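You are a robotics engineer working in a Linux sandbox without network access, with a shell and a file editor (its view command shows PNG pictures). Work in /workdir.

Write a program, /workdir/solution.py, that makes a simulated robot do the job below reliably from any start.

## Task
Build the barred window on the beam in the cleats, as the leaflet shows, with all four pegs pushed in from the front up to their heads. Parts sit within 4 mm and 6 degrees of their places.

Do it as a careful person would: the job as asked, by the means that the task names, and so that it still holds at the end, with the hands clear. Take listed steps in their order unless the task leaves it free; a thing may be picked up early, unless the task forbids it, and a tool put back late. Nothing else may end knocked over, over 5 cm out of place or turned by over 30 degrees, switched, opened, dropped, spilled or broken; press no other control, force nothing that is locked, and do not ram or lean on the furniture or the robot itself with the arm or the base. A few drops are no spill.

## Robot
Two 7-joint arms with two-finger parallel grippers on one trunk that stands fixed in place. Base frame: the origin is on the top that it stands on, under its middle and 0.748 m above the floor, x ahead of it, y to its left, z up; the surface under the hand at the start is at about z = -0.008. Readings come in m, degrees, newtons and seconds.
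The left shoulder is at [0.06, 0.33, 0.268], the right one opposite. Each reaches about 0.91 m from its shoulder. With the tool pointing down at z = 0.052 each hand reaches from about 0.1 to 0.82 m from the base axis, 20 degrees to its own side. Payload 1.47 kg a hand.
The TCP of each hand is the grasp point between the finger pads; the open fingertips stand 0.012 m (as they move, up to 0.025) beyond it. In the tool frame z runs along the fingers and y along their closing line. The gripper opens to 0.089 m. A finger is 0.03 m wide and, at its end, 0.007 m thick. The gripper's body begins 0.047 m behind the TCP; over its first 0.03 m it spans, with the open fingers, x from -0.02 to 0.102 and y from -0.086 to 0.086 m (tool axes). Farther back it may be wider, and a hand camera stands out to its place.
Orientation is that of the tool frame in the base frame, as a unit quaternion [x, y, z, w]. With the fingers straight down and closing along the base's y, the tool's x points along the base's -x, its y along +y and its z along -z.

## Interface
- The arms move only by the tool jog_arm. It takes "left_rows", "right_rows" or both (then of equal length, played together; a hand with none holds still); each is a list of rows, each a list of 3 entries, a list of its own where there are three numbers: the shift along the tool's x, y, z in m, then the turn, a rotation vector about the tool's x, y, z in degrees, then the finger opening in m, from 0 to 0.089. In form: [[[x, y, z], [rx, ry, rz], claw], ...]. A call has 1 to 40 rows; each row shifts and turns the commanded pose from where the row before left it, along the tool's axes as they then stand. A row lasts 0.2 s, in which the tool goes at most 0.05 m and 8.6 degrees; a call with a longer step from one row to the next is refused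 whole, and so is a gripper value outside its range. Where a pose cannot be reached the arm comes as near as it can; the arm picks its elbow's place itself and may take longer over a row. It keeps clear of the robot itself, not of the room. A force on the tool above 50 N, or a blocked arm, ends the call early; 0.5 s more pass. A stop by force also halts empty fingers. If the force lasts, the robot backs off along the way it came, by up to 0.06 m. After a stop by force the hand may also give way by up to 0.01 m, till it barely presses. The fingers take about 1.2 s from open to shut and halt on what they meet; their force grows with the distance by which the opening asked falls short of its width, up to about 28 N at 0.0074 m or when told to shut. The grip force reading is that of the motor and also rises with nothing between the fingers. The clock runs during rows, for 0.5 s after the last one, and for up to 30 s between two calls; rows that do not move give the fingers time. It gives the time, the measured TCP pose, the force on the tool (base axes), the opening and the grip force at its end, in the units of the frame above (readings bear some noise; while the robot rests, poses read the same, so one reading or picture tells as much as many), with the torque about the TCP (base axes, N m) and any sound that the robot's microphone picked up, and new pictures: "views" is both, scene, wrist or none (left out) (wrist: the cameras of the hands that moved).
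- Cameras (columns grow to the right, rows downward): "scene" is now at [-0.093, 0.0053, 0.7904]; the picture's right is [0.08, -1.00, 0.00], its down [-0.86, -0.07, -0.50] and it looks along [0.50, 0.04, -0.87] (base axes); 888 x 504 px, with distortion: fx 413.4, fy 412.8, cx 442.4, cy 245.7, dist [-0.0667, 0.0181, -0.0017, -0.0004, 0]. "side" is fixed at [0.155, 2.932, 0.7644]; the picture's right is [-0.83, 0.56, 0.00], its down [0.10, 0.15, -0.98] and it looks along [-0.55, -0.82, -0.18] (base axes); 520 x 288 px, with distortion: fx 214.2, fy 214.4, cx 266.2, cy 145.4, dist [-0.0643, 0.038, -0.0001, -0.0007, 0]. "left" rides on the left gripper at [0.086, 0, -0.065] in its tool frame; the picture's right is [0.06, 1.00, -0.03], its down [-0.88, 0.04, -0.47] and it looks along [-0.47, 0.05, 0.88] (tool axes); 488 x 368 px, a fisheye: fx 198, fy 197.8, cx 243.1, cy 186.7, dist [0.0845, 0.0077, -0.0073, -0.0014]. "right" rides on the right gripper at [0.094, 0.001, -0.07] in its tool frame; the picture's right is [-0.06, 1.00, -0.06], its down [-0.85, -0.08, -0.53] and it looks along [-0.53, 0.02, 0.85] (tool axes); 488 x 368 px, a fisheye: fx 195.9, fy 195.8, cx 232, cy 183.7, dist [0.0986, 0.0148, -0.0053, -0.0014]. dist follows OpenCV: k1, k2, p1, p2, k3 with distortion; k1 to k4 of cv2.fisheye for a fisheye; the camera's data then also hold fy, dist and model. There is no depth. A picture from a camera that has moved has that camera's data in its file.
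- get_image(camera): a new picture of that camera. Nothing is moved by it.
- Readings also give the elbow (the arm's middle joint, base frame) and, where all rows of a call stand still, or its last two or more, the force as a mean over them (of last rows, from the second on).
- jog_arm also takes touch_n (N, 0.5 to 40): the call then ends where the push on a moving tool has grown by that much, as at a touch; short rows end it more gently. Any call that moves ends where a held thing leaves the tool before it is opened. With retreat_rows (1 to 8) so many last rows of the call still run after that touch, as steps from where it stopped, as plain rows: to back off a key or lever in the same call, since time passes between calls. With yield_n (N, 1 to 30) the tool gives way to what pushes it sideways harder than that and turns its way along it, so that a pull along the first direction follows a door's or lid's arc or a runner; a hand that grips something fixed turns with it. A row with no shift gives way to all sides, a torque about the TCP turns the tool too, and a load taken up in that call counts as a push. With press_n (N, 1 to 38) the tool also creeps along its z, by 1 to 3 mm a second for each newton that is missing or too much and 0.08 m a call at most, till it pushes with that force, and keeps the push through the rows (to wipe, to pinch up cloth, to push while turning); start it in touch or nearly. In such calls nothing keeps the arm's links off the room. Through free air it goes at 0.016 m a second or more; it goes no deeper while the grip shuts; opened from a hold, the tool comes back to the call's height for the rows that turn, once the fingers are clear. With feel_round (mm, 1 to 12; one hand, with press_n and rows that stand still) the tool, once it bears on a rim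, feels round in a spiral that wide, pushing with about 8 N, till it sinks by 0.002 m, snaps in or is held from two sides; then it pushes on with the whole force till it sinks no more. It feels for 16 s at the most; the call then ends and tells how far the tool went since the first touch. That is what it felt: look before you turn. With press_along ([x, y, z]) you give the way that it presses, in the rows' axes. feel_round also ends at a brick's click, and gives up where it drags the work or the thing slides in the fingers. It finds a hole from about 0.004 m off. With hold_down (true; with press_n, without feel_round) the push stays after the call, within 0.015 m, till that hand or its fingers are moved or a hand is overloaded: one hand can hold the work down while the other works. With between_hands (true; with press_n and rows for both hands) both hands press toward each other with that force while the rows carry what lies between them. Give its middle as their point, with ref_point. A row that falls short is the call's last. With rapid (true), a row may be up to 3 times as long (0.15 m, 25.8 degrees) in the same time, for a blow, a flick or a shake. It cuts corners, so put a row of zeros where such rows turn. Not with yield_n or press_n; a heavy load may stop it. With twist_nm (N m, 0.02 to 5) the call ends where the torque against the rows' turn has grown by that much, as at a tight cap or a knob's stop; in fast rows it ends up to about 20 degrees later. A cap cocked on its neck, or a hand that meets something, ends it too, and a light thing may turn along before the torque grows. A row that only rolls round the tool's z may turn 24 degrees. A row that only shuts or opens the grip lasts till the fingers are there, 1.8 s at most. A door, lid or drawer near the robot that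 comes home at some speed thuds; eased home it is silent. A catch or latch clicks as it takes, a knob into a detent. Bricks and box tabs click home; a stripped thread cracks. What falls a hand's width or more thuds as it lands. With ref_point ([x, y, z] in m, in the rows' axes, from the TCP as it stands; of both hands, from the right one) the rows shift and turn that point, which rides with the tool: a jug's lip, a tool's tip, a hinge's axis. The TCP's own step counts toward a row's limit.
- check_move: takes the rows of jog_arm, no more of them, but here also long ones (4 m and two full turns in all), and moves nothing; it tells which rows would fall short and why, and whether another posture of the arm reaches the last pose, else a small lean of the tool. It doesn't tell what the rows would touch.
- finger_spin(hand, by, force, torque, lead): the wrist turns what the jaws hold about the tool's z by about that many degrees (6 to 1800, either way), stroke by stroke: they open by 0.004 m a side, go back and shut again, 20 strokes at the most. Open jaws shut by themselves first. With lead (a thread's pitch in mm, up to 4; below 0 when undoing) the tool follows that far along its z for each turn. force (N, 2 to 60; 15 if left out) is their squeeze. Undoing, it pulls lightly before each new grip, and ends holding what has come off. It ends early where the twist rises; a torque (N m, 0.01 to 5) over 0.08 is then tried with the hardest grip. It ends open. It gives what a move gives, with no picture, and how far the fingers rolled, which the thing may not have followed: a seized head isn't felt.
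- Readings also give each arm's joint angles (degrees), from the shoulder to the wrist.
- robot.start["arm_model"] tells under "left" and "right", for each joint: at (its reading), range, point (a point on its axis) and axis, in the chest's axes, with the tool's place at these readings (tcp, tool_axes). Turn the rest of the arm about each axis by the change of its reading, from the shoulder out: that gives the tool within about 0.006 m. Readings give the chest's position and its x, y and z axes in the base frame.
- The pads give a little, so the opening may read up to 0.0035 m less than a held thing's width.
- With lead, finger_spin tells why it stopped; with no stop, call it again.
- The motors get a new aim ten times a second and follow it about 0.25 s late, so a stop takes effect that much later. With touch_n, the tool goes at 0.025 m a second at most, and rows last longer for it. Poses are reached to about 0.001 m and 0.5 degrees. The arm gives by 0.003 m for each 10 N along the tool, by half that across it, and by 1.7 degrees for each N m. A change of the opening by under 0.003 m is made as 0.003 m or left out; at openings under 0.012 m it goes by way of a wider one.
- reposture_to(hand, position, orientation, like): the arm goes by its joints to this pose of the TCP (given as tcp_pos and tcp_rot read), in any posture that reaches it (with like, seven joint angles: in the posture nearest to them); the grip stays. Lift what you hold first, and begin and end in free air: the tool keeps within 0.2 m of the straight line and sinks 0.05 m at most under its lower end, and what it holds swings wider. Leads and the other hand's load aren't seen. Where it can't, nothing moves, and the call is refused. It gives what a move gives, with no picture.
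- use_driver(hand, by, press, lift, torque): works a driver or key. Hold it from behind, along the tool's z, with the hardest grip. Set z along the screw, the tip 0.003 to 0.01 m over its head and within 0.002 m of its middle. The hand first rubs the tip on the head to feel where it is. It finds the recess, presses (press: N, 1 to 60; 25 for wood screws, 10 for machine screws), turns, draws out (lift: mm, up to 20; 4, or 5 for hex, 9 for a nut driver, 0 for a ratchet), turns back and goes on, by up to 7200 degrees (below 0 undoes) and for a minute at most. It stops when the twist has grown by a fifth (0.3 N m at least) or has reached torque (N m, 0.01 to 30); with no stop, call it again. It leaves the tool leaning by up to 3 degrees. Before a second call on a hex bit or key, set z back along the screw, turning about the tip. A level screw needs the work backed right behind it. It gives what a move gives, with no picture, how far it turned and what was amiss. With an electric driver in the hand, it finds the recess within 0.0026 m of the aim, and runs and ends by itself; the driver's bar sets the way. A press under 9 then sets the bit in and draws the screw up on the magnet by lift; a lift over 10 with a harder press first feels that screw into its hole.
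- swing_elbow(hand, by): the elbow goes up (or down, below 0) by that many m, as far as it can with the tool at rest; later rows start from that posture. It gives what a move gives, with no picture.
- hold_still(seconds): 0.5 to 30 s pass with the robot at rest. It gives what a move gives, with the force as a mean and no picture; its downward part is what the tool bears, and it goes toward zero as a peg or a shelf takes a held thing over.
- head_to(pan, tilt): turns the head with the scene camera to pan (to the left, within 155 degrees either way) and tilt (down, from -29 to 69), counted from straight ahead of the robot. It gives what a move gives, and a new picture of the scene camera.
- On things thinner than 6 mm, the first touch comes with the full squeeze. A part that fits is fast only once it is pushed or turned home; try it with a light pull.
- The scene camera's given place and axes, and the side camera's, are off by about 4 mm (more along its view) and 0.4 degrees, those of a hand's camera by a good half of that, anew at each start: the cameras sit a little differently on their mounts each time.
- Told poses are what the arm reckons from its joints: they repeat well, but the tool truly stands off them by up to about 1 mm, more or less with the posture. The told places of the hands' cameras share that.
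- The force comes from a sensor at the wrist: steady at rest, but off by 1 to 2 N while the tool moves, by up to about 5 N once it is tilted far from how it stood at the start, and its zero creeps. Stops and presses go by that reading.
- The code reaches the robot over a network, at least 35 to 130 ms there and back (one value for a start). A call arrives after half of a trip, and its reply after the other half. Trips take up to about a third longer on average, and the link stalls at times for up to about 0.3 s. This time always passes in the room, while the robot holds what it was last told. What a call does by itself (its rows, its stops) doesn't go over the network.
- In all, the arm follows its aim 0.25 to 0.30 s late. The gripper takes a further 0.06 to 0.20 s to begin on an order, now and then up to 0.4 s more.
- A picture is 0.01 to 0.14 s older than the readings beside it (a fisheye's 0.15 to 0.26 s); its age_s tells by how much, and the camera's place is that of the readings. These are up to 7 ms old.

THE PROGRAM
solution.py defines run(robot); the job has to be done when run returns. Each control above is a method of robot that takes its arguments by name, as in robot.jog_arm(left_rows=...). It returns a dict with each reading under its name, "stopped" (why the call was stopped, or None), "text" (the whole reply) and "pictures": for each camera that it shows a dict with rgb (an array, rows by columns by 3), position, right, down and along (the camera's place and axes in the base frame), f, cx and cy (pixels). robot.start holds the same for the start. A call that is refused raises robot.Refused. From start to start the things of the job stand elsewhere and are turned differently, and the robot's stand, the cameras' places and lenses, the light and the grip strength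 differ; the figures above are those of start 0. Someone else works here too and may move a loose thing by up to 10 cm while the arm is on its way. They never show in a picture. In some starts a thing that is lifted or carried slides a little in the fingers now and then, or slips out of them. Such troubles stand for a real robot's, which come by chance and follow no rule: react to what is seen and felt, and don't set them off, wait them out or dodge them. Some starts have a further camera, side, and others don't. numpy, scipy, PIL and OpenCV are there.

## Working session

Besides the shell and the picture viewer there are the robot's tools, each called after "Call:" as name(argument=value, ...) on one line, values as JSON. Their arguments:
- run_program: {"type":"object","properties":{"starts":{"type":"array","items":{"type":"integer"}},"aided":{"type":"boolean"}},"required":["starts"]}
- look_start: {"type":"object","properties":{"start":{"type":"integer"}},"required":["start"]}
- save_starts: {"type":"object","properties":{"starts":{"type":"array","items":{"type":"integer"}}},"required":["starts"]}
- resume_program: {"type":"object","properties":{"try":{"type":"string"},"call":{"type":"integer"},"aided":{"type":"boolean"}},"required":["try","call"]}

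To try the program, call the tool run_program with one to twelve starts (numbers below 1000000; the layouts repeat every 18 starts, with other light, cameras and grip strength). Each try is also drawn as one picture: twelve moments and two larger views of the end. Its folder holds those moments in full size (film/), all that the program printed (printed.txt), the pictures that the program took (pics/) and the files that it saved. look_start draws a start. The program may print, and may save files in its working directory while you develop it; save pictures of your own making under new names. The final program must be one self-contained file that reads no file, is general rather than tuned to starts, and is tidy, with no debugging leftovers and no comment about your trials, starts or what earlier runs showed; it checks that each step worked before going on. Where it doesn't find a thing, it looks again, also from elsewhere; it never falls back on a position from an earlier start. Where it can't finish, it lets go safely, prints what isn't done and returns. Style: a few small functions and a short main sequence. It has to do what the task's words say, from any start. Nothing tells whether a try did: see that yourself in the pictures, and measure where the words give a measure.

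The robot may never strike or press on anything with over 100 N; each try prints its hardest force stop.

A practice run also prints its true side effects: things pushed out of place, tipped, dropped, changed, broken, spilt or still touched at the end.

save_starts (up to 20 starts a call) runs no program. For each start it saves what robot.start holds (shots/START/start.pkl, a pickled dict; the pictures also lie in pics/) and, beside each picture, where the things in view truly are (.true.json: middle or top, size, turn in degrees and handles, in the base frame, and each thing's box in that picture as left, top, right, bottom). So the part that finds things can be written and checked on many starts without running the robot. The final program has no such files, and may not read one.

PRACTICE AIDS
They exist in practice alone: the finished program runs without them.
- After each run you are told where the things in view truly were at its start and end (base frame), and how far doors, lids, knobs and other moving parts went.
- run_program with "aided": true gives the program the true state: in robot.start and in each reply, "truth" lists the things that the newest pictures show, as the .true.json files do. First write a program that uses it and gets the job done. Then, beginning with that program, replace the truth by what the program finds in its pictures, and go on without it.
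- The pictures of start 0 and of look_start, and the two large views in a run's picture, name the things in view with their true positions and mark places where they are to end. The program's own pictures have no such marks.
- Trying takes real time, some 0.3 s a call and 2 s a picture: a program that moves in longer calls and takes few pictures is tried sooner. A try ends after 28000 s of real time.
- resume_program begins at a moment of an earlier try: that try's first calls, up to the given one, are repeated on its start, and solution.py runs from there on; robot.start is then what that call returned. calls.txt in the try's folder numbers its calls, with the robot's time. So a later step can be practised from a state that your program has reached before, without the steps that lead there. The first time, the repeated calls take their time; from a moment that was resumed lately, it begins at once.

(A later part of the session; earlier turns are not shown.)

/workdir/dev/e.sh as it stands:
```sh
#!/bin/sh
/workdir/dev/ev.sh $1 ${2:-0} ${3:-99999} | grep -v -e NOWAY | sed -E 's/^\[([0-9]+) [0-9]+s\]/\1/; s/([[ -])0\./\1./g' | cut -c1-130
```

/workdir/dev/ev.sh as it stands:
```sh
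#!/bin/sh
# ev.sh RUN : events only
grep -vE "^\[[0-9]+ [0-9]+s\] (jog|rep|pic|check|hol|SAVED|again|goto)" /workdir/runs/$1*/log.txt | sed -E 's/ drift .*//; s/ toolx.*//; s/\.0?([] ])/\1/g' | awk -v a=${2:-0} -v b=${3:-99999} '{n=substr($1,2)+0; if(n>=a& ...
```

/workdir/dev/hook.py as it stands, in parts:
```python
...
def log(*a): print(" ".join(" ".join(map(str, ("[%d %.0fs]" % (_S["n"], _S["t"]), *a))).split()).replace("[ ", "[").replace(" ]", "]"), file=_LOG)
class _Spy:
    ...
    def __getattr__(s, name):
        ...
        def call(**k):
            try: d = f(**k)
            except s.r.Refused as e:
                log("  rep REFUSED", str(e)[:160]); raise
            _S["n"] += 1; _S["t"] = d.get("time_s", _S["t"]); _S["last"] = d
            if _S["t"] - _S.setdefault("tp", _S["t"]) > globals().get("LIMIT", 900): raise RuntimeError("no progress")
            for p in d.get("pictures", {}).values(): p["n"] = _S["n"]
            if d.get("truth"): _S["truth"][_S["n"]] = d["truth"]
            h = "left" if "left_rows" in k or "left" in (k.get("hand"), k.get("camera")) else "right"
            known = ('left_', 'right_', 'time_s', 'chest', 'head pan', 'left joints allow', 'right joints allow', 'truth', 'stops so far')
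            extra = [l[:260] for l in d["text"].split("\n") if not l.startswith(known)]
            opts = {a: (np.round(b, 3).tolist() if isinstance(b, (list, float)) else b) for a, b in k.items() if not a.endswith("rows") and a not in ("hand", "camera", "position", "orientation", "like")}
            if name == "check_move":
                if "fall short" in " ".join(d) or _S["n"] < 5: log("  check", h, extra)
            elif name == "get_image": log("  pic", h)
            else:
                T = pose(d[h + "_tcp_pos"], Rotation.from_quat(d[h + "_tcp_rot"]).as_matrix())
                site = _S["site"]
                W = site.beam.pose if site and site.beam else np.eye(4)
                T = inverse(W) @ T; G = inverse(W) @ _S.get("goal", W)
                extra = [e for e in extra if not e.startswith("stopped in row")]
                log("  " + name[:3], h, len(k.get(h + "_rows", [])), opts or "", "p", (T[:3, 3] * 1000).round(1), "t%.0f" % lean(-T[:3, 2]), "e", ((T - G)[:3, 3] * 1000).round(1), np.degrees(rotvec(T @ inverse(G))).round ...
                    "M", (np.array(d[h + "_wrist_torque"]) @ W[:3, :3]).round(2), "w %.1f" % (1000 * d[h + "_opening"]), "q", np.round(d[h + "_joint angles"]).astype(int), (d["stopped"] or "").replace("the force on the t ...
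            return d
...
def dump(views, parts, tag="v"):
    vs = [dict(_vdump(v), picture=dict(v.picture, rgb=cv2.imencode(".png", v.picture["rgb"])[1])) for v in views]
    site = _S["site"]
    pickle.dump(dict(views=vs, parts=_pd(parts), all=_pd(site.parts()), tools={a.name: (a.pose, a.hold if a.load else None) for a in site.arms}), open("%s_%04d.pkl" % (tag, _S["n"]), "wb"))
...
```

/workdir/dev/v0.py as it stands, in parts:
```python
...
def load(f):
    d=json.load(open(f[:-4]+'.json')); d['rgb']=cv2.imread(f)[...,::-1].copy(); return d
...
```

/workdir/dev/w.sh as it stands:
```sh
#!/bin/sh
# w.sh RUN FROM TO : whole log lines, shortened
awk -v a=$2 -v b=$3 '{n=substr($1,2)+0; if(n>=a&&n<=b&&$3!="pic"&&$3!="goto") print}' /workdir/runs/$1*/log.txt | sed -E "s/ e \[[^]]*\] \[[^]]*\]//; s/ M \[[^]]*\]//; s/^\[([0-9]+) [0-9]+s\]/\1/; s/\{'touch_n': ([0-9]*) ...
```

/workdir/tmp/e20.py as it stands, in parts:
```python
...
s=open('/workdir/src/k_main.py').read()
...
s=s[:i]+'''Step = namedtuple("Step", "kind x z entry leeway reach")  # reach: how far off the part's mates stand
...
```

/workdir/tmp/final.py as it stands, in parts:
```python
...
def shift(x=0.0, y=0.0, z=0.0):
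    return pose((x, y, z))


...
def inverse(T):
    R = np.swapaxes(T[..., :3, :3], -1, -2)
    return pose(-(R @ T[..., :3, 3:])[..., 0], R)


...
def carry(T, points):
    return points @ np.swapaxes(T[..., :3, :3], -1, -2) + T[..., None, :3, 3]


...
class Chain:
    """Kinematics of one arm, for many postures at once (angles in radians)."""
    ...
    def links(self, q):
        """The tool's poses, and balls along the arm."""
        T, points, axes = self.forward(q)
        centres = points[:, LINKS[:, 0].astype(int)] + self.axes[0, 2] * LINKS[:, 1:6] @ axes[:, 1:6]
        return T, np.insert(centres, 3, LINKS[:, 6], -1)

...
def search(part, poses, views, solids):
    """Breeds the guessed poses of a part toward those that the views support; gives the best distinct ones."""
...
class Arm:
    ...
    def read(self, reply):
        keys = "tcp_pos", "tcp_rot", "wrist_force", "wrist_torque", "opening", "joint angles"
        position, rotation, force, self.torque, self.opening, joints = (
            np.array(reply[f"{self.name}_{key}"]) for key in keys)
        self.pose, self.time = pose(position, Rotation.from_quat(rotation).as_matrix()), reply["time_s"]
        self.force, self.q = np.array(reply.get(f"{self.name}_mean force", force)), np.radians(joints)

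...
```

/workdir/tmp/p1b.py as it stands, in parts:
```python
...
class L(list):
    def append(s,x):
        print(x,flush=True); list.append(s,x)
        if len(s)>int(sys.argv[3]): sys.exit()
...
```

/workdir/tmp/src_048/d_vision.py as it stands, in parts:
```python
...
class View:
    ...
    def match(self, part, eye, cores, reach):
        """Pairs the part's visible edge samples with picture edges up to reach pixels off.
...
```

View /workdir/tmp/m.png

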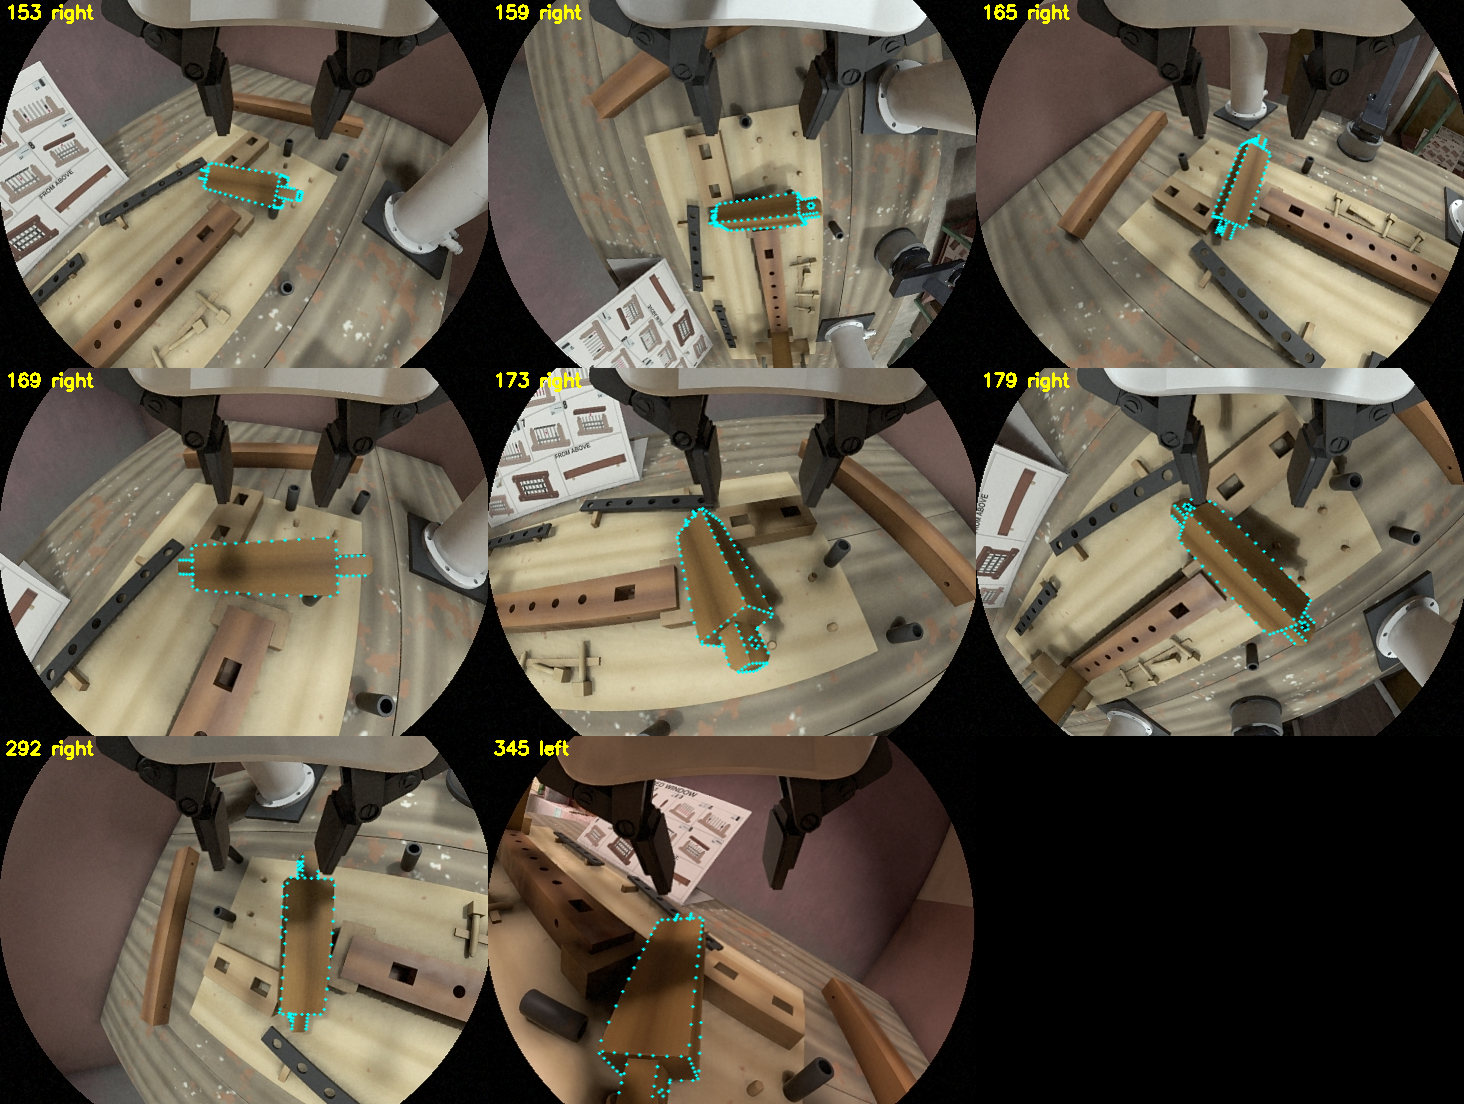

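```bash
cd /workdir && grep -n SAVED runs/048_start142/log.txt | tail -3; dev/e.sh 048_start142 | cut -c1-170 | awk '$1>=850' | head -170
```

```text
889:[789 1424s] SAVED 10
1326:[1213 2078s] SAVED 11
1372:[1255 2176s] SAVED 12
862 sight strap .85 [] dhold [-.2 .2 .2] [.6 -.1 -.1]
865 sight strap .8 [] dhold [.2 -.2 .3] [.1 .1 .1]
892 out 123.3 of 124 goal 57 10
916 sight strap .84 [] dhold [-1.1 1.3 -.5] [-.4 0 -0]
919 sight strap .82 [] dhold [.2 .5 .4] [.1 -.1 0]
947 out 123.2 of 124 goal 57 11
970 sight strap .86 [] dhold [-.6 -.5 -.2] [.1 -0 .1]
973 sight strap .8 [] dhold [.5 .8 .4] [-.1 .1 -.1]
1000 out 122.7 of 124 goal 57 12
1024 sight strap .85 [] dhold [-.3 -.5 -.9] [.1 -.1 -.1]
1027 sight strap .86 [] dhold [.1 .3 1] [.1 0 .1]
1054 out 122.3 of 124 goal 57 13
1071 TROUBLE the arm was stopped on its way
1093 locate strap .79 [-.048 -.041 -.998 -.422 .204 .002]
1108 locate strap .85 [.001 -.098 -.995 -.422 .205 .002]
1108 PLAN strap right cost 2.6 from [.157 .162 .016] to [-0 0 .085] tilts 1 0
1119 take strap .78 [-.4 .2 .2] .0
1134 sight strap .85 [] dhold [-.5 .5 -1.5] [.5 .2 -.1]
1137 sight strap .8 [] dhold [.4 1.6 1] [-.2 -.1 .2]
1172 out 122.4 of 124 goal 60 9
1193 sight strap .85 [] dhold [-.1 -1.3 -1.4] [0 -.1 -.2]
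1196 sight strap .8 [] dhold [0 .3 1.5] [.1 .1 .1]
1199 out 56.8 of 124 goal 60 10
1213 SEEN strap .77 [.2 .3 0] [-.3 -0 -.1]
1213 PLAN collar right cost 2.1 from [.068 -.261 .012] to [-.105 0 .109] tilts 45 45
1222 take collar .57 [.2 1.9 -.1] .2
1236 sight collar .8 [] dhold [1 -.9 -2.9] [-.3 -.6 .4]
1239 sight collar .87 [] dhold [-0 -.1 0] [-.1 .1 .1]
1242 out 47.9 of 118 goal 48 7
1255 SEEN collar .79 [-.4 -.4 -.2] [-.3 -.1 -0]
1255 PUSH right .7 [[-.22 -.96 .17] [-.04 -.17 -.98]]
1268 TROUBLE no collar can be gripped
1289 locate collar .41 [1 .006 .003 .321 .04 .008]
1305 locate collar .49 [1 .005 -.002 .321 .04 .008]
1305 locate collar .47 [-1 -.007 .002 .321 .04 .008]
1318 locate collar .55 [-1 -.001 -.004 .321 .04 .009]
1318 PUSH right .7 [[-.22 -.96 .17] [-.04 -.17 -.98]]
1327 TROUBLE no collar can be gripped
1346 locate collar .41 [1 .006 .002 .321 .04 .008]
1360 locate collar .4 [1 .003 -.001 .321 .04 .008]
1360 locate collar .4 [1 .002 .002 .321 .04 .008]
1376 locate collar .41 [1 .004 -.005 .321 .04 .008]
1411 locate collar .38 [-.962 .22 -.16 -.112 -.305 .027]
1434 locate collar .21 [.949 -.249 .194 -.112 -.306 .026]
1434 locate collar .4 [-1 -.001 .003 .321 .04 .008]
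1450 locate collar .47 [1 .006 -.003 .321 .04 .008]
1450 PUSH right .6 [[.13 .98 -.17] [-.02 -.17 -.98]]
1457 TROUBLE no collar can be gripped
1470 locate collar .37 [1 .003 .009 .321 .04 .008]
1486 locate collar .41 [1 .001 .008 .321 .04 .009]
1486 locate collar .4 [1 .001 .011 .321 .04 .009]
1502 locate collar .41 [-1 0 -.002 .321 .04 .009]
1537 locate collar .4 [-.096 .742 -.664 -.408 .186 .026]
1555 locate collar .31 [-.843 -.508 -.178 -.444 .179 .02]
1555 locate collar .38 [-.242 -.554 .796 -.344 -.248 .131]
1571 locate collar .23 [-.274 -.892 .36 -.37 -.179 .013]
1571 PUSH right .6 [[.05 .98 -.17] [-.01 -.17 -.98]]
1580 TROUBLE no collar can be gripped
1599 locate collar .36 [-1 -0 .024 .321 .04 .008]
1615 locate collar .4 [1 0 -.012 .321 .04 .008]
1615 locate collar .4 [-1 .002 .005 .321 .04 .008]
1631 locate collar .42 [-1 .001 -.001 .321 .039 .009]
1669 locate collar .43 [1 -.002 -.002 .321 .04 .009]
1689 locate collar .39 [-1 .002 .005 .321 .04 .008]
1689 locate collar .37 [1 -.004 -.015 .321 .04 .008]
1691 Traceback (most recent call last): File "solution.py", line 2065, in run try: _run(spy) ~~~~^^^^^ File "solution.py",
```

View /workdir/runs/048_start142/film.png

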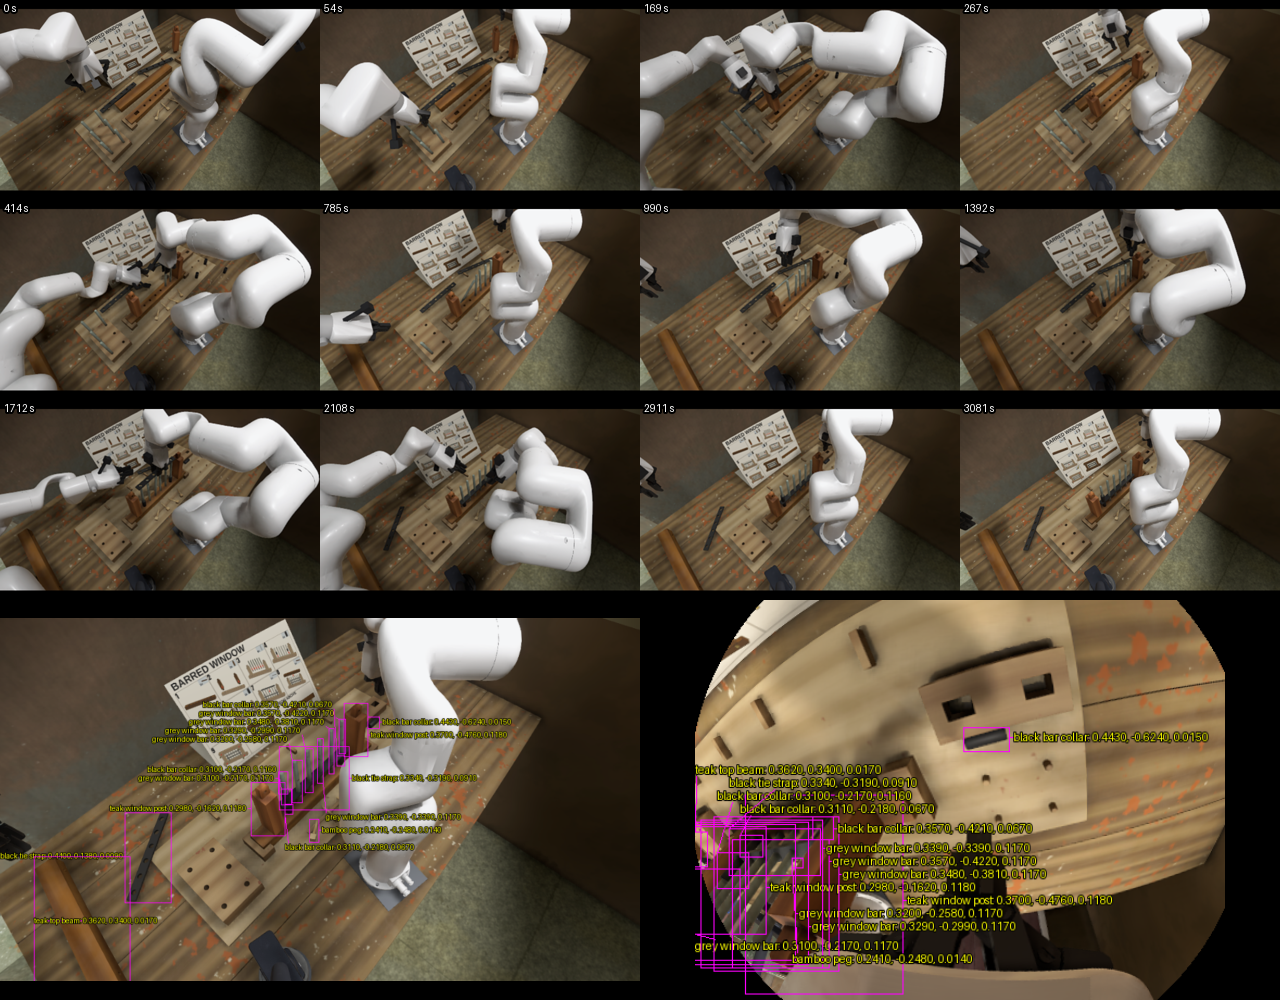

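```bash
cd /workdir && dev/e.sh 048_start142 | cut -c1-150 | awk '$1>=600 && $1<860' ; dev/w.sh 048_start142 1263 1268 | cut -c1-200;  dev/w.sh 048_start142 1324 1327 | cut -c1-200; dev/w.sh 048_start142 1454 1457 | cut -c1-200; dev/w.sh 048_start142 1577 1580 | cut -c1-200; grep "SEEN bar" runs/048_start142/log.txt
```

```text
602 locate bar .46 [.999 -.036 0 -.038 .249 -.002]
617 locate bar .42 [.999 -.035 .001 -.038 .249 -.002]
617 locate bar .59 [-1 .001 .001 .013 .133 .005]
631 locate bar .59 [-1 -0 -.002 .013 .133 .006]
631 PLAN bar right cost 5 from [.013 .133 .006] to [-.105 0 .112] tilts 0 90
635 take bar .42 [-.7 0 -.1] .7
649 sight bar .82 [] dhold [-.1 0 .7] [0 .2 0]
651 length .0
655 sight bar .77 [] dhold [-.4 .4 -.1] [-.1 -.1 -.1]
658 out -.5 of 20 goal 0 7
667 SEEN bar .78 [-0 -.4 -.3] [0 .2 -0]
667 PLAN collar right cost 1.5 from [.255 -.083 .021] to [-.105 -0 .06] tilts 1 0
677 take collar .7 [-.3 -.1 -.2] .1
691 sight collar .75 [] dhold [.3 -.6 -.7] [.4 -0 -0]
694 sight collar .76 [] dhold [-.7 -.2 .2] [.4 .7 0]
697 out 67.3 of 167 goal 69 7
707 SEEN collar .89 [.6 0 .4] [-.5 .1 0]
707 PLAN collar right cost 1.7 from [.388 -.061 .02] to [.105 0 .06] tilts 2 0
717 take collar .64 [-.7 .7 -.2] .3
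723 TROUBLE the arm was stopped on its way
739 locate collar .69 [1 -.002 .003 .321 .04 .008]
754 locate collar .65 [1 -.008 .027 .321 .04 .009]
754 PLAN collar right cost 1.6 from [.415 -.194 .013] to [.105 0 .06] tilts 3 0
760 take collar .53 [-.3 -.4 -.1] .1
774 sight collar .71 [] dhold [-.1 1 -.4] [.9 -3.8 0]
777 sight collar .78 [] dhold [-.2 .2 1.6] [-.4 .6 -.1]
780 out 66.8 of 167 goal 68 7
789 SEEN collar .78 [-.7 -0 .6] [-.4 -.6 -0]
789 PLAN strap right cost 2.3 from [-.151 .159 .016] to [-0 0 .085] tilts 2 0
801 take strap .76 [-0 -.6 .2] .3
815 sight strap .88 [] dhold [1 -1 -1.3] [-1.2 .1 0]
818 sight strap .85 [] dhold [-.1 -.1 -.1] [.1 -.1 0]
845 out 123.8 of 124 goal 57 9
849 TROUBLE ASTRAY
1263 jog r 7 p [123.7 89. 178.6] t22 F [. 1. -.1] w .0 q [-3 6 -14 116 7 79 92]
1264 jog r 7 p [244.1 60.9 173.5] t13 F [-.4 1. -.1] w .0 q [-2 8 -28 114 2 71 125]
1265 jog r 9 p [310.1 30.9 77.] t10 F [-.4 1. .2] w .0 q [-6 20 -31 120 5 52 141]
1266 jog r 20 T3 p [310.6 30.6 44.4] t10 F [-.4 .7 .7] w .0 q [-7 24 -29 120 8 47 139] stopped in row 19 (right hand): TOUCH
1267 jog r 9 T12 p [310.7 4.7 44.1] t10 F [-.3 .9 .1] w .0 q [-8 21 -31 124 6 45 138]
1268 jog r 3 p [311.2 5. 79.1] t10 F [-.3 .9 .2] w .0 q [-6 17 -32 123 4 50 139]
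1268 TROUBLE no collar can be gripped
1324 jog r 9 p [309.9 30.6 77.4] t10 F [-.1 .5 .1] w .0 q [-29 17 -7 120 -5 52 148]
1325 jog r 20 T3 p [310.2 30.5 44.4] t10 F [-. .3 .8] w .0 q [-28 21 -7 120 -4 47 148] stopped in row 19 (right hand): TOUCH
1326 jog r 9 T12 p [304.1 4. 44.8] t10 F [-.1 .5 .2] w .0 q [-29 18 -8 126 -5 45 147]
1327 jog r 3 p [304.3 4.3 80.] t10 F [-.1 .6 -.] w .0 q [-29 13 -9 125 -5 50 146]
1327 TROUBLE no collar can be gripped
1454 jog r 6 p [310.3 30. 76.2] t10 F [.4 .6 .6] w .0 q [-18 18 -17 120 -2 51 -39]
1455 jog r 20 T3 p [310.4 29.8 44.5] t10 F [.5 .3 1.] w .0 q [-19 21 -17 121 -1 46 -40] stopped in row 19 (right hand): TOUCH
1456 jog r 11 T12 p [342. 21.2 45.2] t10 F [.2 .7 .3] w .0 q [-22 24 -17 117 0 48 -43]
1457 jog r 3 p [341.6 21.2 80.3] t10 F [.3 .5 .6] w .0 q [-21 20 -18 116 -1 52 -43]
1457 TROUBLE no collar can be gripped
1577 jog r 8 p [320.2 30.3 76.6] t10 F [.2 .2 .1] w .0 q [-32 18 -4 119 -8 51 -40]
1578 jog r 20 T3 p [320.5 30.1 44.3] t10 F [.2 .2 .9] w .0 q [-35 21 -1 120 -10 46 -39] stopped in row 19 (right hand): TOUCH
1579 jog r 13 T12 p [331.5 -6.6 44.3] t10 F [.1 .2 .1] w .0 q [-37 19 -3 124 -10 44 -42]
1580 jog r 3 p [331.7 -6.7 79.3] t10 F [.2 .2 .2] w .0 q [-37 15 -2 123 -9 49 -43]
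1580 TROUBLE no collar can be gripped
[223 361s] SEEN bar 0.9 [0.4 -0. -0.6] [-0.3 -0.2 -0.]
[268 428s] SEEN bar 0.86 [0.5 -0.7 -1.1] [-0.2 -0.1 -0.1]
[312 501s] SEEN bar 0.89 [-0.9 1.4 0.] [-1.4 -1. 0.]
[360 579s] SEEN bar 0.8 [-0.2 0.1 -0.4] [-0.1 0. 0.]
[389 630s] SEEN bar 0.31 [5.9 6. 0.4] [-3.3 4.6 -0.1]
[400 648s] SEEN bar 0.27 [4.2 0.7 -2.7] [1. 3.1 0.]
[570 970s] SEEN bar 0.9 [-0.2 -0.1 -0.4] [0.1 0.3 -0.]
[667 1177s] SEEN bar 0.78 [-0. -0.4 -0.3] [0. 0.2 -0.]
```

```bash
cd /workdir && dev/w.sh 048_start142 865 893 | cut -c1-150; dev/w.sh 048_start142 1196 1200 | cut -c1-150
```

```text
865 sight strap .8 [] dhold [.2 -.2 .3] [.1 .1 .1] drift [[-1.1 . -.8] [1.2 -.2 .5] [.6 -. .1] [-2.4 .4 -.1] [-.9 .1 .1] [.1 -1. -.1]]
866 jog r 3 p [-. .1 236.3] t0 F [-.6 .5 -2.2] w 24.3 q [18 -41 -12 149 -8 73 -92]
867 jog r 38 T3 p [.1 .9 228.3] t1 F [-.5 .6 -2.] w 24.3 q [18 -41 -12 150 -9 71 -92] stopped in row 7 (right hand): TOUCH
868 jog r 1 T40 p [.1 1.2 228.2] t0 F [-.5 .5 2.2] w 24.3 q [18 -41 -13 150 -9 71 -92]
869 jog r 1 T40 p [.2 1.4 228.3] t1 F [-.5 .4 4.4] w 24.3 q [18 -41 -13 150 -9 71 -92]
870 jog r 1 T40 p [.1 .6 228.1] t0 F [-.4 .4 6.2] w 24.3 q [18 -41 -13 150 -9 71 -92]
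871 jog r 1 T40 p [.2 1.9 228.2] t0 F [-.4 .4 7.8] w 24.3 q [18 -41 -13 150 -9 71 -92]
872 jog r 5 T40 p [1. 1. 228.3] t1 F [-.6 .5 1.] w 24.3 q [17 -41 -13 150 -9 71 -92]
873 jog r 4 T40 p [.2 .2 228.] t1 F [-.7 .5 2.1] w 24.3 q [18 -41 -13 150 -9 71 -92]
874 jog r 4 T40 p [-.5 2.6 229.3] t1 F [-.4 .2 3.] w 24.3 q [18 -41 -13 150 -8 71 -92]
875 jog r 4 T40 p [1.8 -.3 228.] t1 F [-.6 .6 .2] w 24.3 q [17 -41 -13 150 -9 71 -92]
876 jog r 4 T40 p [-1.9 1.1 228.1] t1 F [-.5 .5 1.7] w 24.3 q [18 -41 -12 150 -8 71 -92]
877 jog r 4 T40 p [1.9 3.5 229.3] t1 F [-.3 .3 3.6] w 24.3 q [18 -40 -13 149 -9 71 -92]
878 jog r 4 T40 p [.6 -1.8 227.9] t0 F [-.4 .6 1.2] w 24.3 q [17 -42 -13 150 -9 71 -92]
879 jog r 5 T40 p [-2.3 3.1 229.4] t0 F [-.3 .3 2.9] w 24.3 q [18 -40 -12 149 -8 71 -92]
880 jog r 5 T40 p [3.2 1. 227.9] t0 F [-.5 .5 .9] w 24.3 q [17 -41 -13 150 -9 71 -92]
881 jog r 5 T40 p [-2.3 -1.4 227.9] t0 F [-.4 .5 .9] w 24.3 q [18 -42 -12 150 -9 71 -92]
882 jog r 5 T40 p [.5 4.8 229.5] t1 F [-.6 .3 3.6] w 24.3 q [18 -40 -13 149 -9 71 -92]
883 jog r 5 T40 p [2.5 -2.6 227.8] t0 F [-.3 .7 .7] w 24.3 q [17 -42 -13 150 -9 71 -92]
884 jog r 5 T40 p [-4.3 1.9 229.3] t0 F [-.5 .3 3.2] w 24.3 q [18 -41 -12 150 -8 71 -91]
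885 jog r 5 T40 p [3.6 3.9 229.1] t1 F [-1.2 .2 3.2] w 24.3 q [18 -40 -13 149 -9 71 -92]
886 jog r 5 T40 p [-1.3 -3.2 228.] t0 F [-.4 .6 .8] w 24.3 q [18 -42 -12 150 -9 72 -92]
887 jog r 1 T40 p [-.7 -3.5 228.] t0 F [-.7 .6 4.] w 24.3 q [18 -42 -13 151 -9 72 -92]
888 jog r 1 T40 p [.1 -3.5 228.1] t0 F [-1.7 .5 5.8] w 24.3 q [18 -42 -13 151 -9 72 -92]
889 jog r 1 T40 p [-1.2 -4. 228.] t0 F [-.2 .9 7.3] w 24.3 q [18 -42 -12 151 -9 72 -92]
890 jog r 1 T40 p [-.6 -2.3 228.] t0 F [-.7 .4 7.5] w 24.3 q [18 -42 -13 150 -9 71 -92]
891 jog r 1 T40 p [.3 -3.7 228.] t0 F [-1.5 1. 7.5] w 24.3 q [18 -42 -13 151 -9 71 -92]
892 jog r 1 T40 p [.2 -4.6 228.1] t1 F [-.6 .9 -1.3] w 24.3 q [18 -42 -13 150 -9 72 -92]
892 out 123.3 of 124 goal 57 10
893 jog r 2 p [.4 -4.2 236.6] t0 F [-.4 .6 -2.2] w 24.3 q [18 -42 -12 149 -9 73 -92]
1196 sight strap .8 [] dhold [. .3 1.5] [.1 .1 .1] drift [[.8 .2 .6] [.9 -.5 .5] [.1 -.3 .] [.5 -.6 .] [-.3 -.8 .1] [-.4 -.8 .1]]
1197 jog r 3 p [2. .4 233.7] t0 F [-.6 .6 -2.2] w 24.0 q [0 -40 1 149 1 71 78]
1198 jog r 37 T3 p [1.6 .4 159.3] t0 F [-.7 .4 -2.1] w 24.0 q [0 -36 2 159 1 57 78]
1199 jog r 1 T40 p [1.7 .5 158.4] t0 F [-.7 .5 -1.9] w 24.0 q [0 -36 2 159 1 57 78]
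1199 out 56.8 of 124 goal 60 10
1200 jog r 1 p [1.7 .5 158.3] t0 F [-.6 .5 .4] w 31.6 q [0 -36 2 159 1 57 78]
```

```bash
cd /workdir && python - <<'E'
import glob,re
for f in sorted(glob.glob('runs/04[28]_*/log.txt')):
    kind=None; s=[]
    for l in open(f):
        m=re.match(r'\[(\d+) (\d+)s\] (\w+) (.*)',l)
        if not m: continue
        if m[3]=='PLAN': kind=m[4].split()[0]
        if m[3]=='out':
            o,_,of,_,g,F=m[4].split()
            if float(o)>float(g)+6 and not (kind=='peg' and float(o)<36): s.append(kind+'@'+m[1]+':'+o)
        if m[3]=='TROUBLE': s.append('!'+''.join(w[0] for w in m[4].split()))
    print(f[5:17],' '.join(s))
E
grep leant runs/048_start143/log.txt | cut -c1-420
```

```text
042_start118 !A
042_start120 
042_start122 !npcbg !npcbg !tawsoiw
042_start123 !A !tpcbbtipaiih !A !tawsoiw !tawsoiw !tawsoiw !tawsoiw !tawsoiw !tawsoiw !tawsoiw !tawsoiw !tawsoiw !tawsoiw !tawsoiw !tawsoiw !tawsoiw !tawsoiw !tawsoiw !tawsoiw !tawsoiw !tawsoiw
042_start124 !tawsoiw !A !tinpfth !tinpfth !tinpfth !tinpfth !tinpfth !tawsoiw !A
042_start125 strap@652:117.5 strap@705:117.5 strap@748:118.3 strap@793:117.4 strap@841:118.0 !aswngi strap@942:117.3 strap@986:117.2 strap@1030:117.9 strap@1097:116.8
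042_start127 !tawsoiw !A !tawsoiw !tawsoiw !tawsoiw !tawsoiw !ntbcbg !ntbcbg !ntbcbg !ntbcbg !ntbcbg !ntbcbg !ntbcbg !ntbcbg !ntbcbg !ntbcbg
042_start129 
042_start130 !tawsoiw !tinfw !tawsoiw !tpcbbtipaiih !tpcbbtipaiih !A !tfmap !apinlwiw !npcbg
042_start133 !tfmap !tawsoiw !tawsoiw !A !A
042_start134 !tawsoiw !tawsoiw !tawsoiw !tawsoiw !tinfw !tinfw !A !tawsoiw !A
042_start135 !tawsoiw !A !tinfw
048_start136 !abinlwiw !tawsoiw !tfmab !tinfw !tinfw !tinfw !tinfw !tinfw !tpcbbtipaiih
048_start137 !tawsoiw !abinlwiw !tawsoiw
048_start138 !abinlwiw !tinfw !tinfw
048_start139 !tawsoiw !tawsoiw !A
048_start140 !npcbg !npcbg !npcbg !tfmap !tinfw !tfmap !acinlwiw !npcbg !npcbg !npcbg !npcbg
048_start141 !tinfw
048_start142 !tawsoiw !tfmab !tawsoiw strap@845:123.8 !A strap@892:123.3 strap@947:123.2 strap@1000:122.7 strap@1054:122.3 !tawsoiw strap@1172:122.4 !nccbg !nccbg !nccbg !nccbg
048_start143 !tfmap !tawsoiw !tinfw
048_start144 !A
048_start145 !A !A !A !tpcbbtipaiih !tinfw
048_start146 !tawsoiw !tawsoiw !tawsoiw !A !A
048_start147 !A
[699 1114s] rep right 0 p [352.5 280.9 538.6] t82 e [116.7 268.1 169.] [78.7 -77.3 -56.] F [-0.6 -0.6 1.3] M [-0.21 -0.01 -0.11] w 31.6 q [68 -22 -28 118 -97 50 -11] stopped (right hand): the arm was blocked (forearm on something outside); the commanded pose is now the measured one ['the right forearm leant on something, up to 59 N', 'stopped (right hand): the arm was blocked (forearm on something outside); the comma
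[700 1115s] jog left 1 p [99.9 15.4 277.4] t45 e [-0.4 -0.4 -0.3] [-0.1 -0.2 0.] F [0.9 -0. -0.4] M [0.14 0.02 -0.14] w 18.3 q [24 6 0 104 15 113 19] ['the right forearm leant on something, up to 12 N']
[702 1116s] jog right 1 p [352.1 280.8 538.1] t82 e [-0.4 -0.1 -0.5] [0. -0. 0.2] F [-0.4 -0.4 1.1] M [-0.19 0.01 -0.07] w 31.6 q [68 -22 -28 118 -97 50 -11] ['the right forearm leant on something, up to 12 N']
[703 1119s] rep right 0 p [368. 274. 359.6] t0 e [0.3 0.2 -0.9] [-0.1 -0.1 -0.3] F [0.2 0.4 0.2] M [-0.05 0.04 0.01] w 31.6 q [20 14 0 76 0 90 60] ['the right forearm leant on something, up to 12 N']
```

```bash
cd /workdir && dev/w.sh 048_start143 690 703 | cut -c1-170; ls -t tmp/*.py | head -20; cat dev/resume.sh; cat tmp/lim.py; python - <<'E'
import pickle,glob,numpy as np
exec(open('tmp/final.py').read())
np.set_printoptions(precision=3,suppress=True,linewidth=160)
st=pickle.load(open(sorted(glob.glob('runs/048_start143/state_*.pkl'))[0],'rb'))
W=np.array(st['beam'][0][1])
ch=Chain(st['model']['right'],shift(z=0.2678))
T,b=ch.links(np.radians([[68,-22,-28,118,-97,50,-11]]))
print(inverse(W)@T[0]); print(carry(inverse(W),b[0,:,:3])[6:]); print(b[0,6:,:3])
E
```

```text
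690 jog l 1 p [50.4 -257.5 39.7] t45 F [-.5 1.9 -1.7] w 18.3 q [78 -3 5 161 4 67 0]
691 jog l 6 p [50.5 -257.9 99.2] t45 F [-.2 1.6 -2.3] w 18.3 q [78 -15 5 159 4 82 0]
693 jog l 7 p [50.3 -257.8 372.6] t45 F [-.6 1.7 -2.4] w 18.3 q [79 -31 3 124 4 133 2]
694 rep l 0 p [100.7 16. 372.2] t45 F [1.4 -.1 .4] w 18.3 q [23 6 0 88 16 128 23]
696 jog l 5 p [100. 15.3 277.3] t45 F [.5 -.1 -.6] w 18.3 q [24 6 0 104 15 113 19]
698 jog r 1 p [371.2 266.4 373.5] t0 F [-.3 .3 .4] w 31.6 q [37 14 -21 76 5 92 -123]
699 rep r 0 p [352.5 280.9 538.6] t82 F [-.6 -.6 1.3] w 31.6 q [68 -22 -28 118 -97 50 -11] stopped (right hand): the arm was blocked (forearm on something outside) ['the 
699 TROUBLE the arm was stopped on its way
700 jog l 1 p [99.9 15.4 277.4] t45 F [.9 -. -.4] w 18.3 q [24 6 0 104 15 113 19] ['the right forearm leant on something, up to 12 N']
702 jog r 1 p [352.1 280.8 538.1] t82 F [-.4 -.4 1.1] w 31.6 q [68 -22 -28 118 -97 50 -11] ['the right forearm leant on something, up to 12 N']
703 rep r 0 p [368. 274. 359.6] t0 F [.2 .4 .2] w 31.6 q [20 14 0 76 0 90 60] ['the right forearm leant on something, up to 12 N']
tmp/final.py
tmp/state.py
tmp/probe_tip.py
tmp/lim.py
tmp/fake.py
tmp/tip.py
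tmp/lean.py
tmp/k4.py
tmp/k3.py
tmp/k1.py
tmp/k2.py
tmp/wall.py
tmp/g6.py
tmp/g5.py
tmp/g4.py
tmp/probe_tb.py
tmp/tb2.py
tmp/tb.py
tmp/ed.py
tmp/an2.py
#!/bin/sh
# resume.sh RUN CALL [extra files] : builds solution.py with the state saved at that call
cd /workdir; R=$1; N=$2; shift; shift
python -c "
import pickle,glob,json,pprint
d=pickle.load(open(glob.glob('runs/$R*/state_%04d.pkl'%$N)[0],'rb')); d['n']=$N
print('\nRESUME =',pprint.pformat(json.loads(json.dumps(d,default=lambda a:a.tolist())),width=200,compact=True))" > tmp/state.py && dev/build.sh "$@" tmp/state.py dev/hook.py && (cd tmp; python ../solution.py)
UPTO=8; LIMIT=300
[[-0.965 -0.256  0.05   0.349]
 [ 0.013  0.143  0.99   0.279]
 [-0.261  0.956 -0.135  0.537]
 [ 0.     0.     0.     1.   ]]
[[ 0.655 -0.238  0.427]
 [ 0.677 -0.245  0.483]
 [ 0.642 -0.236  0.555]
 [ 0.676 -0.2    0.546]
 [ 0.71  -0.165  0.537]
 [ 0.651 -0.106  0.604]
 [ 0.588 -0.129  0.61 ]
 [ 0.545 -0.089  0.602]
 [ 0.501 -0.049  0.593]
 [ 0.457 -0.009  0.585]
 [ 0.413  0.031  0.576]
 [ 0.41   0.038  0.62 ]]
[[ 0.035 -0.393  0.435]
 [ 0.026 -0.413  0.49 ]
 [ 0.038 -0.379  0.562]
 [ 0.071 -0.416  0.553]
 [ 0.104 -0.453  0.545]
 [ 0.167 -0.399  0.611]
 [ 0.149 -0.334  0.618]
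 [ 0.192 -0.294  0.609]
 [ 0.236 -0.253  0.6  ]
 [ 0.279 -0.212  0.592]
 [ 0.322 -0.172  0.583]
 [ 0.329 -0.169  0.628]]
```

View /workdir/runs/048_start143/film.png

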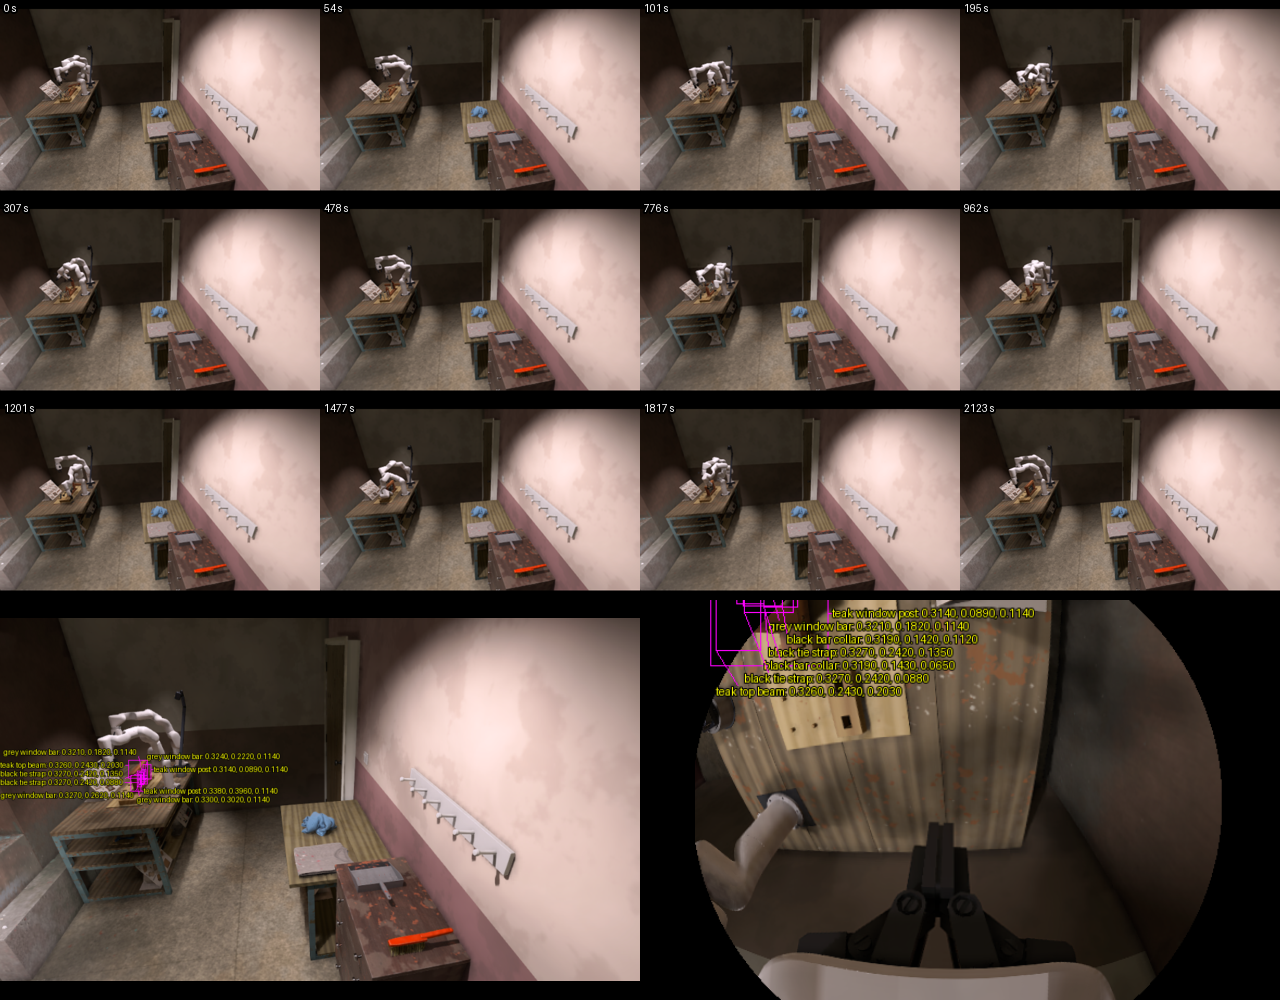

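```bash
cd /workdir && grep -n "reposture" runs/048_start143/calls.txt | awk -F'[: ]' '$1>690 && $1<708' | cut -c1-400; grep -n "^\[69[6-8]" runs/048_start143/log.txt | cut -c1-200; cat tmp/wall.py | head -40; cat tmp/probe_tb.py | head -30
```

```text
694:694 1106.4 s reposture_to
699:699 1114.2 s reposture_to
703:703 1118.9 s reposture_to
791:[696 1108s] jog left 5 p [100. 15.3 277.3] t45 e [-0.3 -0.5 -0.4] [-0.1 -0.2 0.] F [0.5 -0.1 -0.6] M [0.11 -0. -0.11] w 18.3 q [24 6 0 104 15 113 19]
792:[696 1108s] goto right 0.3 0.9 475 266
793:[698 1111s] jog right 1 p [371.2 266.4 373.5] t0 e [0.2 0.6 0.2] [-0.1 -0.1 -0.1] F [-0.3 0.3 0.4] M [-0.05 -0.05 0.] w 31.6 q [37 14 -21 76 5 92 -123]
exec(open('/workdir/dev/replay.py').read())
ims=[]
for run in ['036_start105','036_start116','036_start117','036_start112','036_start101','036_start110']:
    site=site_at(run,300); s=int(run.split('start')[1])%18
    p=pickle.load(open('/workdir/shots/%d/start.pkl'%s,'rb'))['pictures']['scene']
    C=camera_pose(p); K=np.array([[p['f'],0,p['cx']],[0,p['fy'],p['cy']],[0,0,1]])
    xs,ys=np.meshgrid(np.arange(0.6,0.9,0.001),np.arange(0.55,-0.3,-0.002))
    P=carry(inverse(C)@site.beam.pose,np.stack([xs,ys,0*xs-0.009],-1).reshape(-1,3))
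    uv=cv2.projectPoints(P,np.zeros(3),np.zeros(3),K,np.array(p['dist'],float))[0].reshape(*xs.shape,2).astype(np.float32)
    im=cv2.remap(p['rgb'][...,::-1].copy(),uv[...,0],uv[...,1],cv2.INTER_LINEAR); im=cv2.convertScaleAbs(im,alpha=2)
    for x in (0.7,0.75,0.8): im[::6,int((x-0.6)*1000)]=(0,255,0)
    im[::3,int((0.785*site.beam.scale-0.6)*1000)]=(0,0,255)
    cv2.putText(im,'%d s%.3f'%(s,site.beam.scale),(3,14),0,0.5,(255,255,255)); ims.append(im)
cv2.imwrite('/workdir/tmp/m.png',np.hstack(ims))

def _run(robot):
    site = Site(robot); restore(site)
    arm = min(site.arms, key=lambda a: abs(a.opening - 0.047)); arm.claw = 0.0
    W = site.beam.pose[:3, :3]
    home = shift(z=-0.004) @ arm.aim; f0 = arm.force; m0 = arm.torque
    rng = np.random.default_rng(1)
    for k in range(TRIALS):
        d = rng.normal(0, 1.2, 3) * (1, 1, 0) * (k > 0)
        arm.glide(pose(W @ d / 1000) @ home, rest=1)
        n = _S["n"]; _S["tp"] = _S["t"]
        log("TRIAL", k, d.round(1))
        arm.push(-0.021 * Z, 15, 0.25)
        out = 33 + 1000 * (arm.pose - home)[2, 3]
        n = _S["n"] - n
        arm.glide(shift(z=(home - arm.aim)[2, 3]) @ arm.aim, step=0.004, rest=1)
        print(k, d.round(1)[:2], "calls", n, "out %.1f" % out, "after", (arm.force - f0).round(1)[2], ((arm.torque - m0) @ W).round(2)[1])
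        if abs(((arm.torque - m0) @ W)[1]) > 0.12: break
```

```bash
cd /workdir && cat > tmp/reps.py <<'E'
import glob,re,pickle,numpy as np
exec(open('tmp/final.py').read())
np.set_printoptions(precision=3,suppress=True,linewidth=180)
R=[]
for f in sorted(glob.glob('runs/04[28]_*/log.txt')):
    q={}; t=0
    times={int(l.split()[0]):float(l.split()[1]) for l in open(f.replace('log.txt','calls.txt')) if l.split()[0].isdigit()}
    names=[l.split() for l in open(f.replace('log.txt','calls.txt'))]
    reps=[(float(b[1])-float(a[1])) for a,b in zip(names,names[1:]) if 'reposture_to' in b]
    k=0
    for l in open(f):
        if 'rep REFUSED' in l: k+=1 if len(reps)>sum(1 for x in open(f) if re.search(r'\] rep (left|right)',x)) else 0; continue
        m=re.match(r'\[(\d+) (\d+)s\] (jog|rep) (left|right).* q \[([-\d ]+)\]',l)
        if not m: continue
        new=np.array(m[5].split(),float)
        if m[3]=='rep':
            if len(q)==2 and k<len(reps): R.append((f[5:17],int(m[1]),m[4],q[m[4]],new,q['left' if m[4]=='right' else 'right'],reps[k]))
            k+=1
        q[m[4]]=new
pickle.dump(R,open('tmp/reps.pkl','wb'))
d=np.array([np.abs(r[4]-r[3]).max() for r in R]); t=np.array([r[6] for r in R])
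print(len(R)); 
for lo in range(0,360,30):
    s=(d>=lo)&(d<lo+30)
    if s.any(): print(lo,s.sum(),np.percentile(t[s],[0,10,50,90,97,100]))
E
python tmp/reps.py; sed -n 696,701p runs/048_start143/calls.txt; grep -h "REFUSED" runs/04[28]_*/log.txt | cut -d']' -f2 | cut -c1-150 | sort | uniq -c
```

```text
1635
0 59 [0.8   0.9   1.3   2.1   2.226 2.4  ]
30 365 [1.4 1.6 1.9 2.7 2.8 3.1]
60 552 [1.9 2.1 2.4 3.1 3.3 4.1]
90 268 [2.5 2.6 2.8 3.5 3.7 4.8]
120 132 [3.2 3.2 3.5 3.9 4.4 5.5]
150 109 [3.7  3.8  4.1  5.   6.66 7.4 ]
180 64 [4.2   4.4   4.7   6.04  6.455 8.2  ]
210 46 [4.9   5.    5.25  5.8   6.455 8.4  ]
240 23 [5.4  5.52 5.7  5.98 7.24 7.9 ]
270 11 [6.1  6.1  6.4  6.6  6.67 6.7 ]
300 6 [6.7 6.7 6.8 7.1 7.1 7.1]
696 1108.1 s jog_arm
697 1109.5 s check_move
698 1111.1 s jog_arm
699 1114.2 s reposture_to
700 1115.0 s jog_arm
701 1115.5 s check_move
     63  rep REFUSED it found no way there; nothing moved
```

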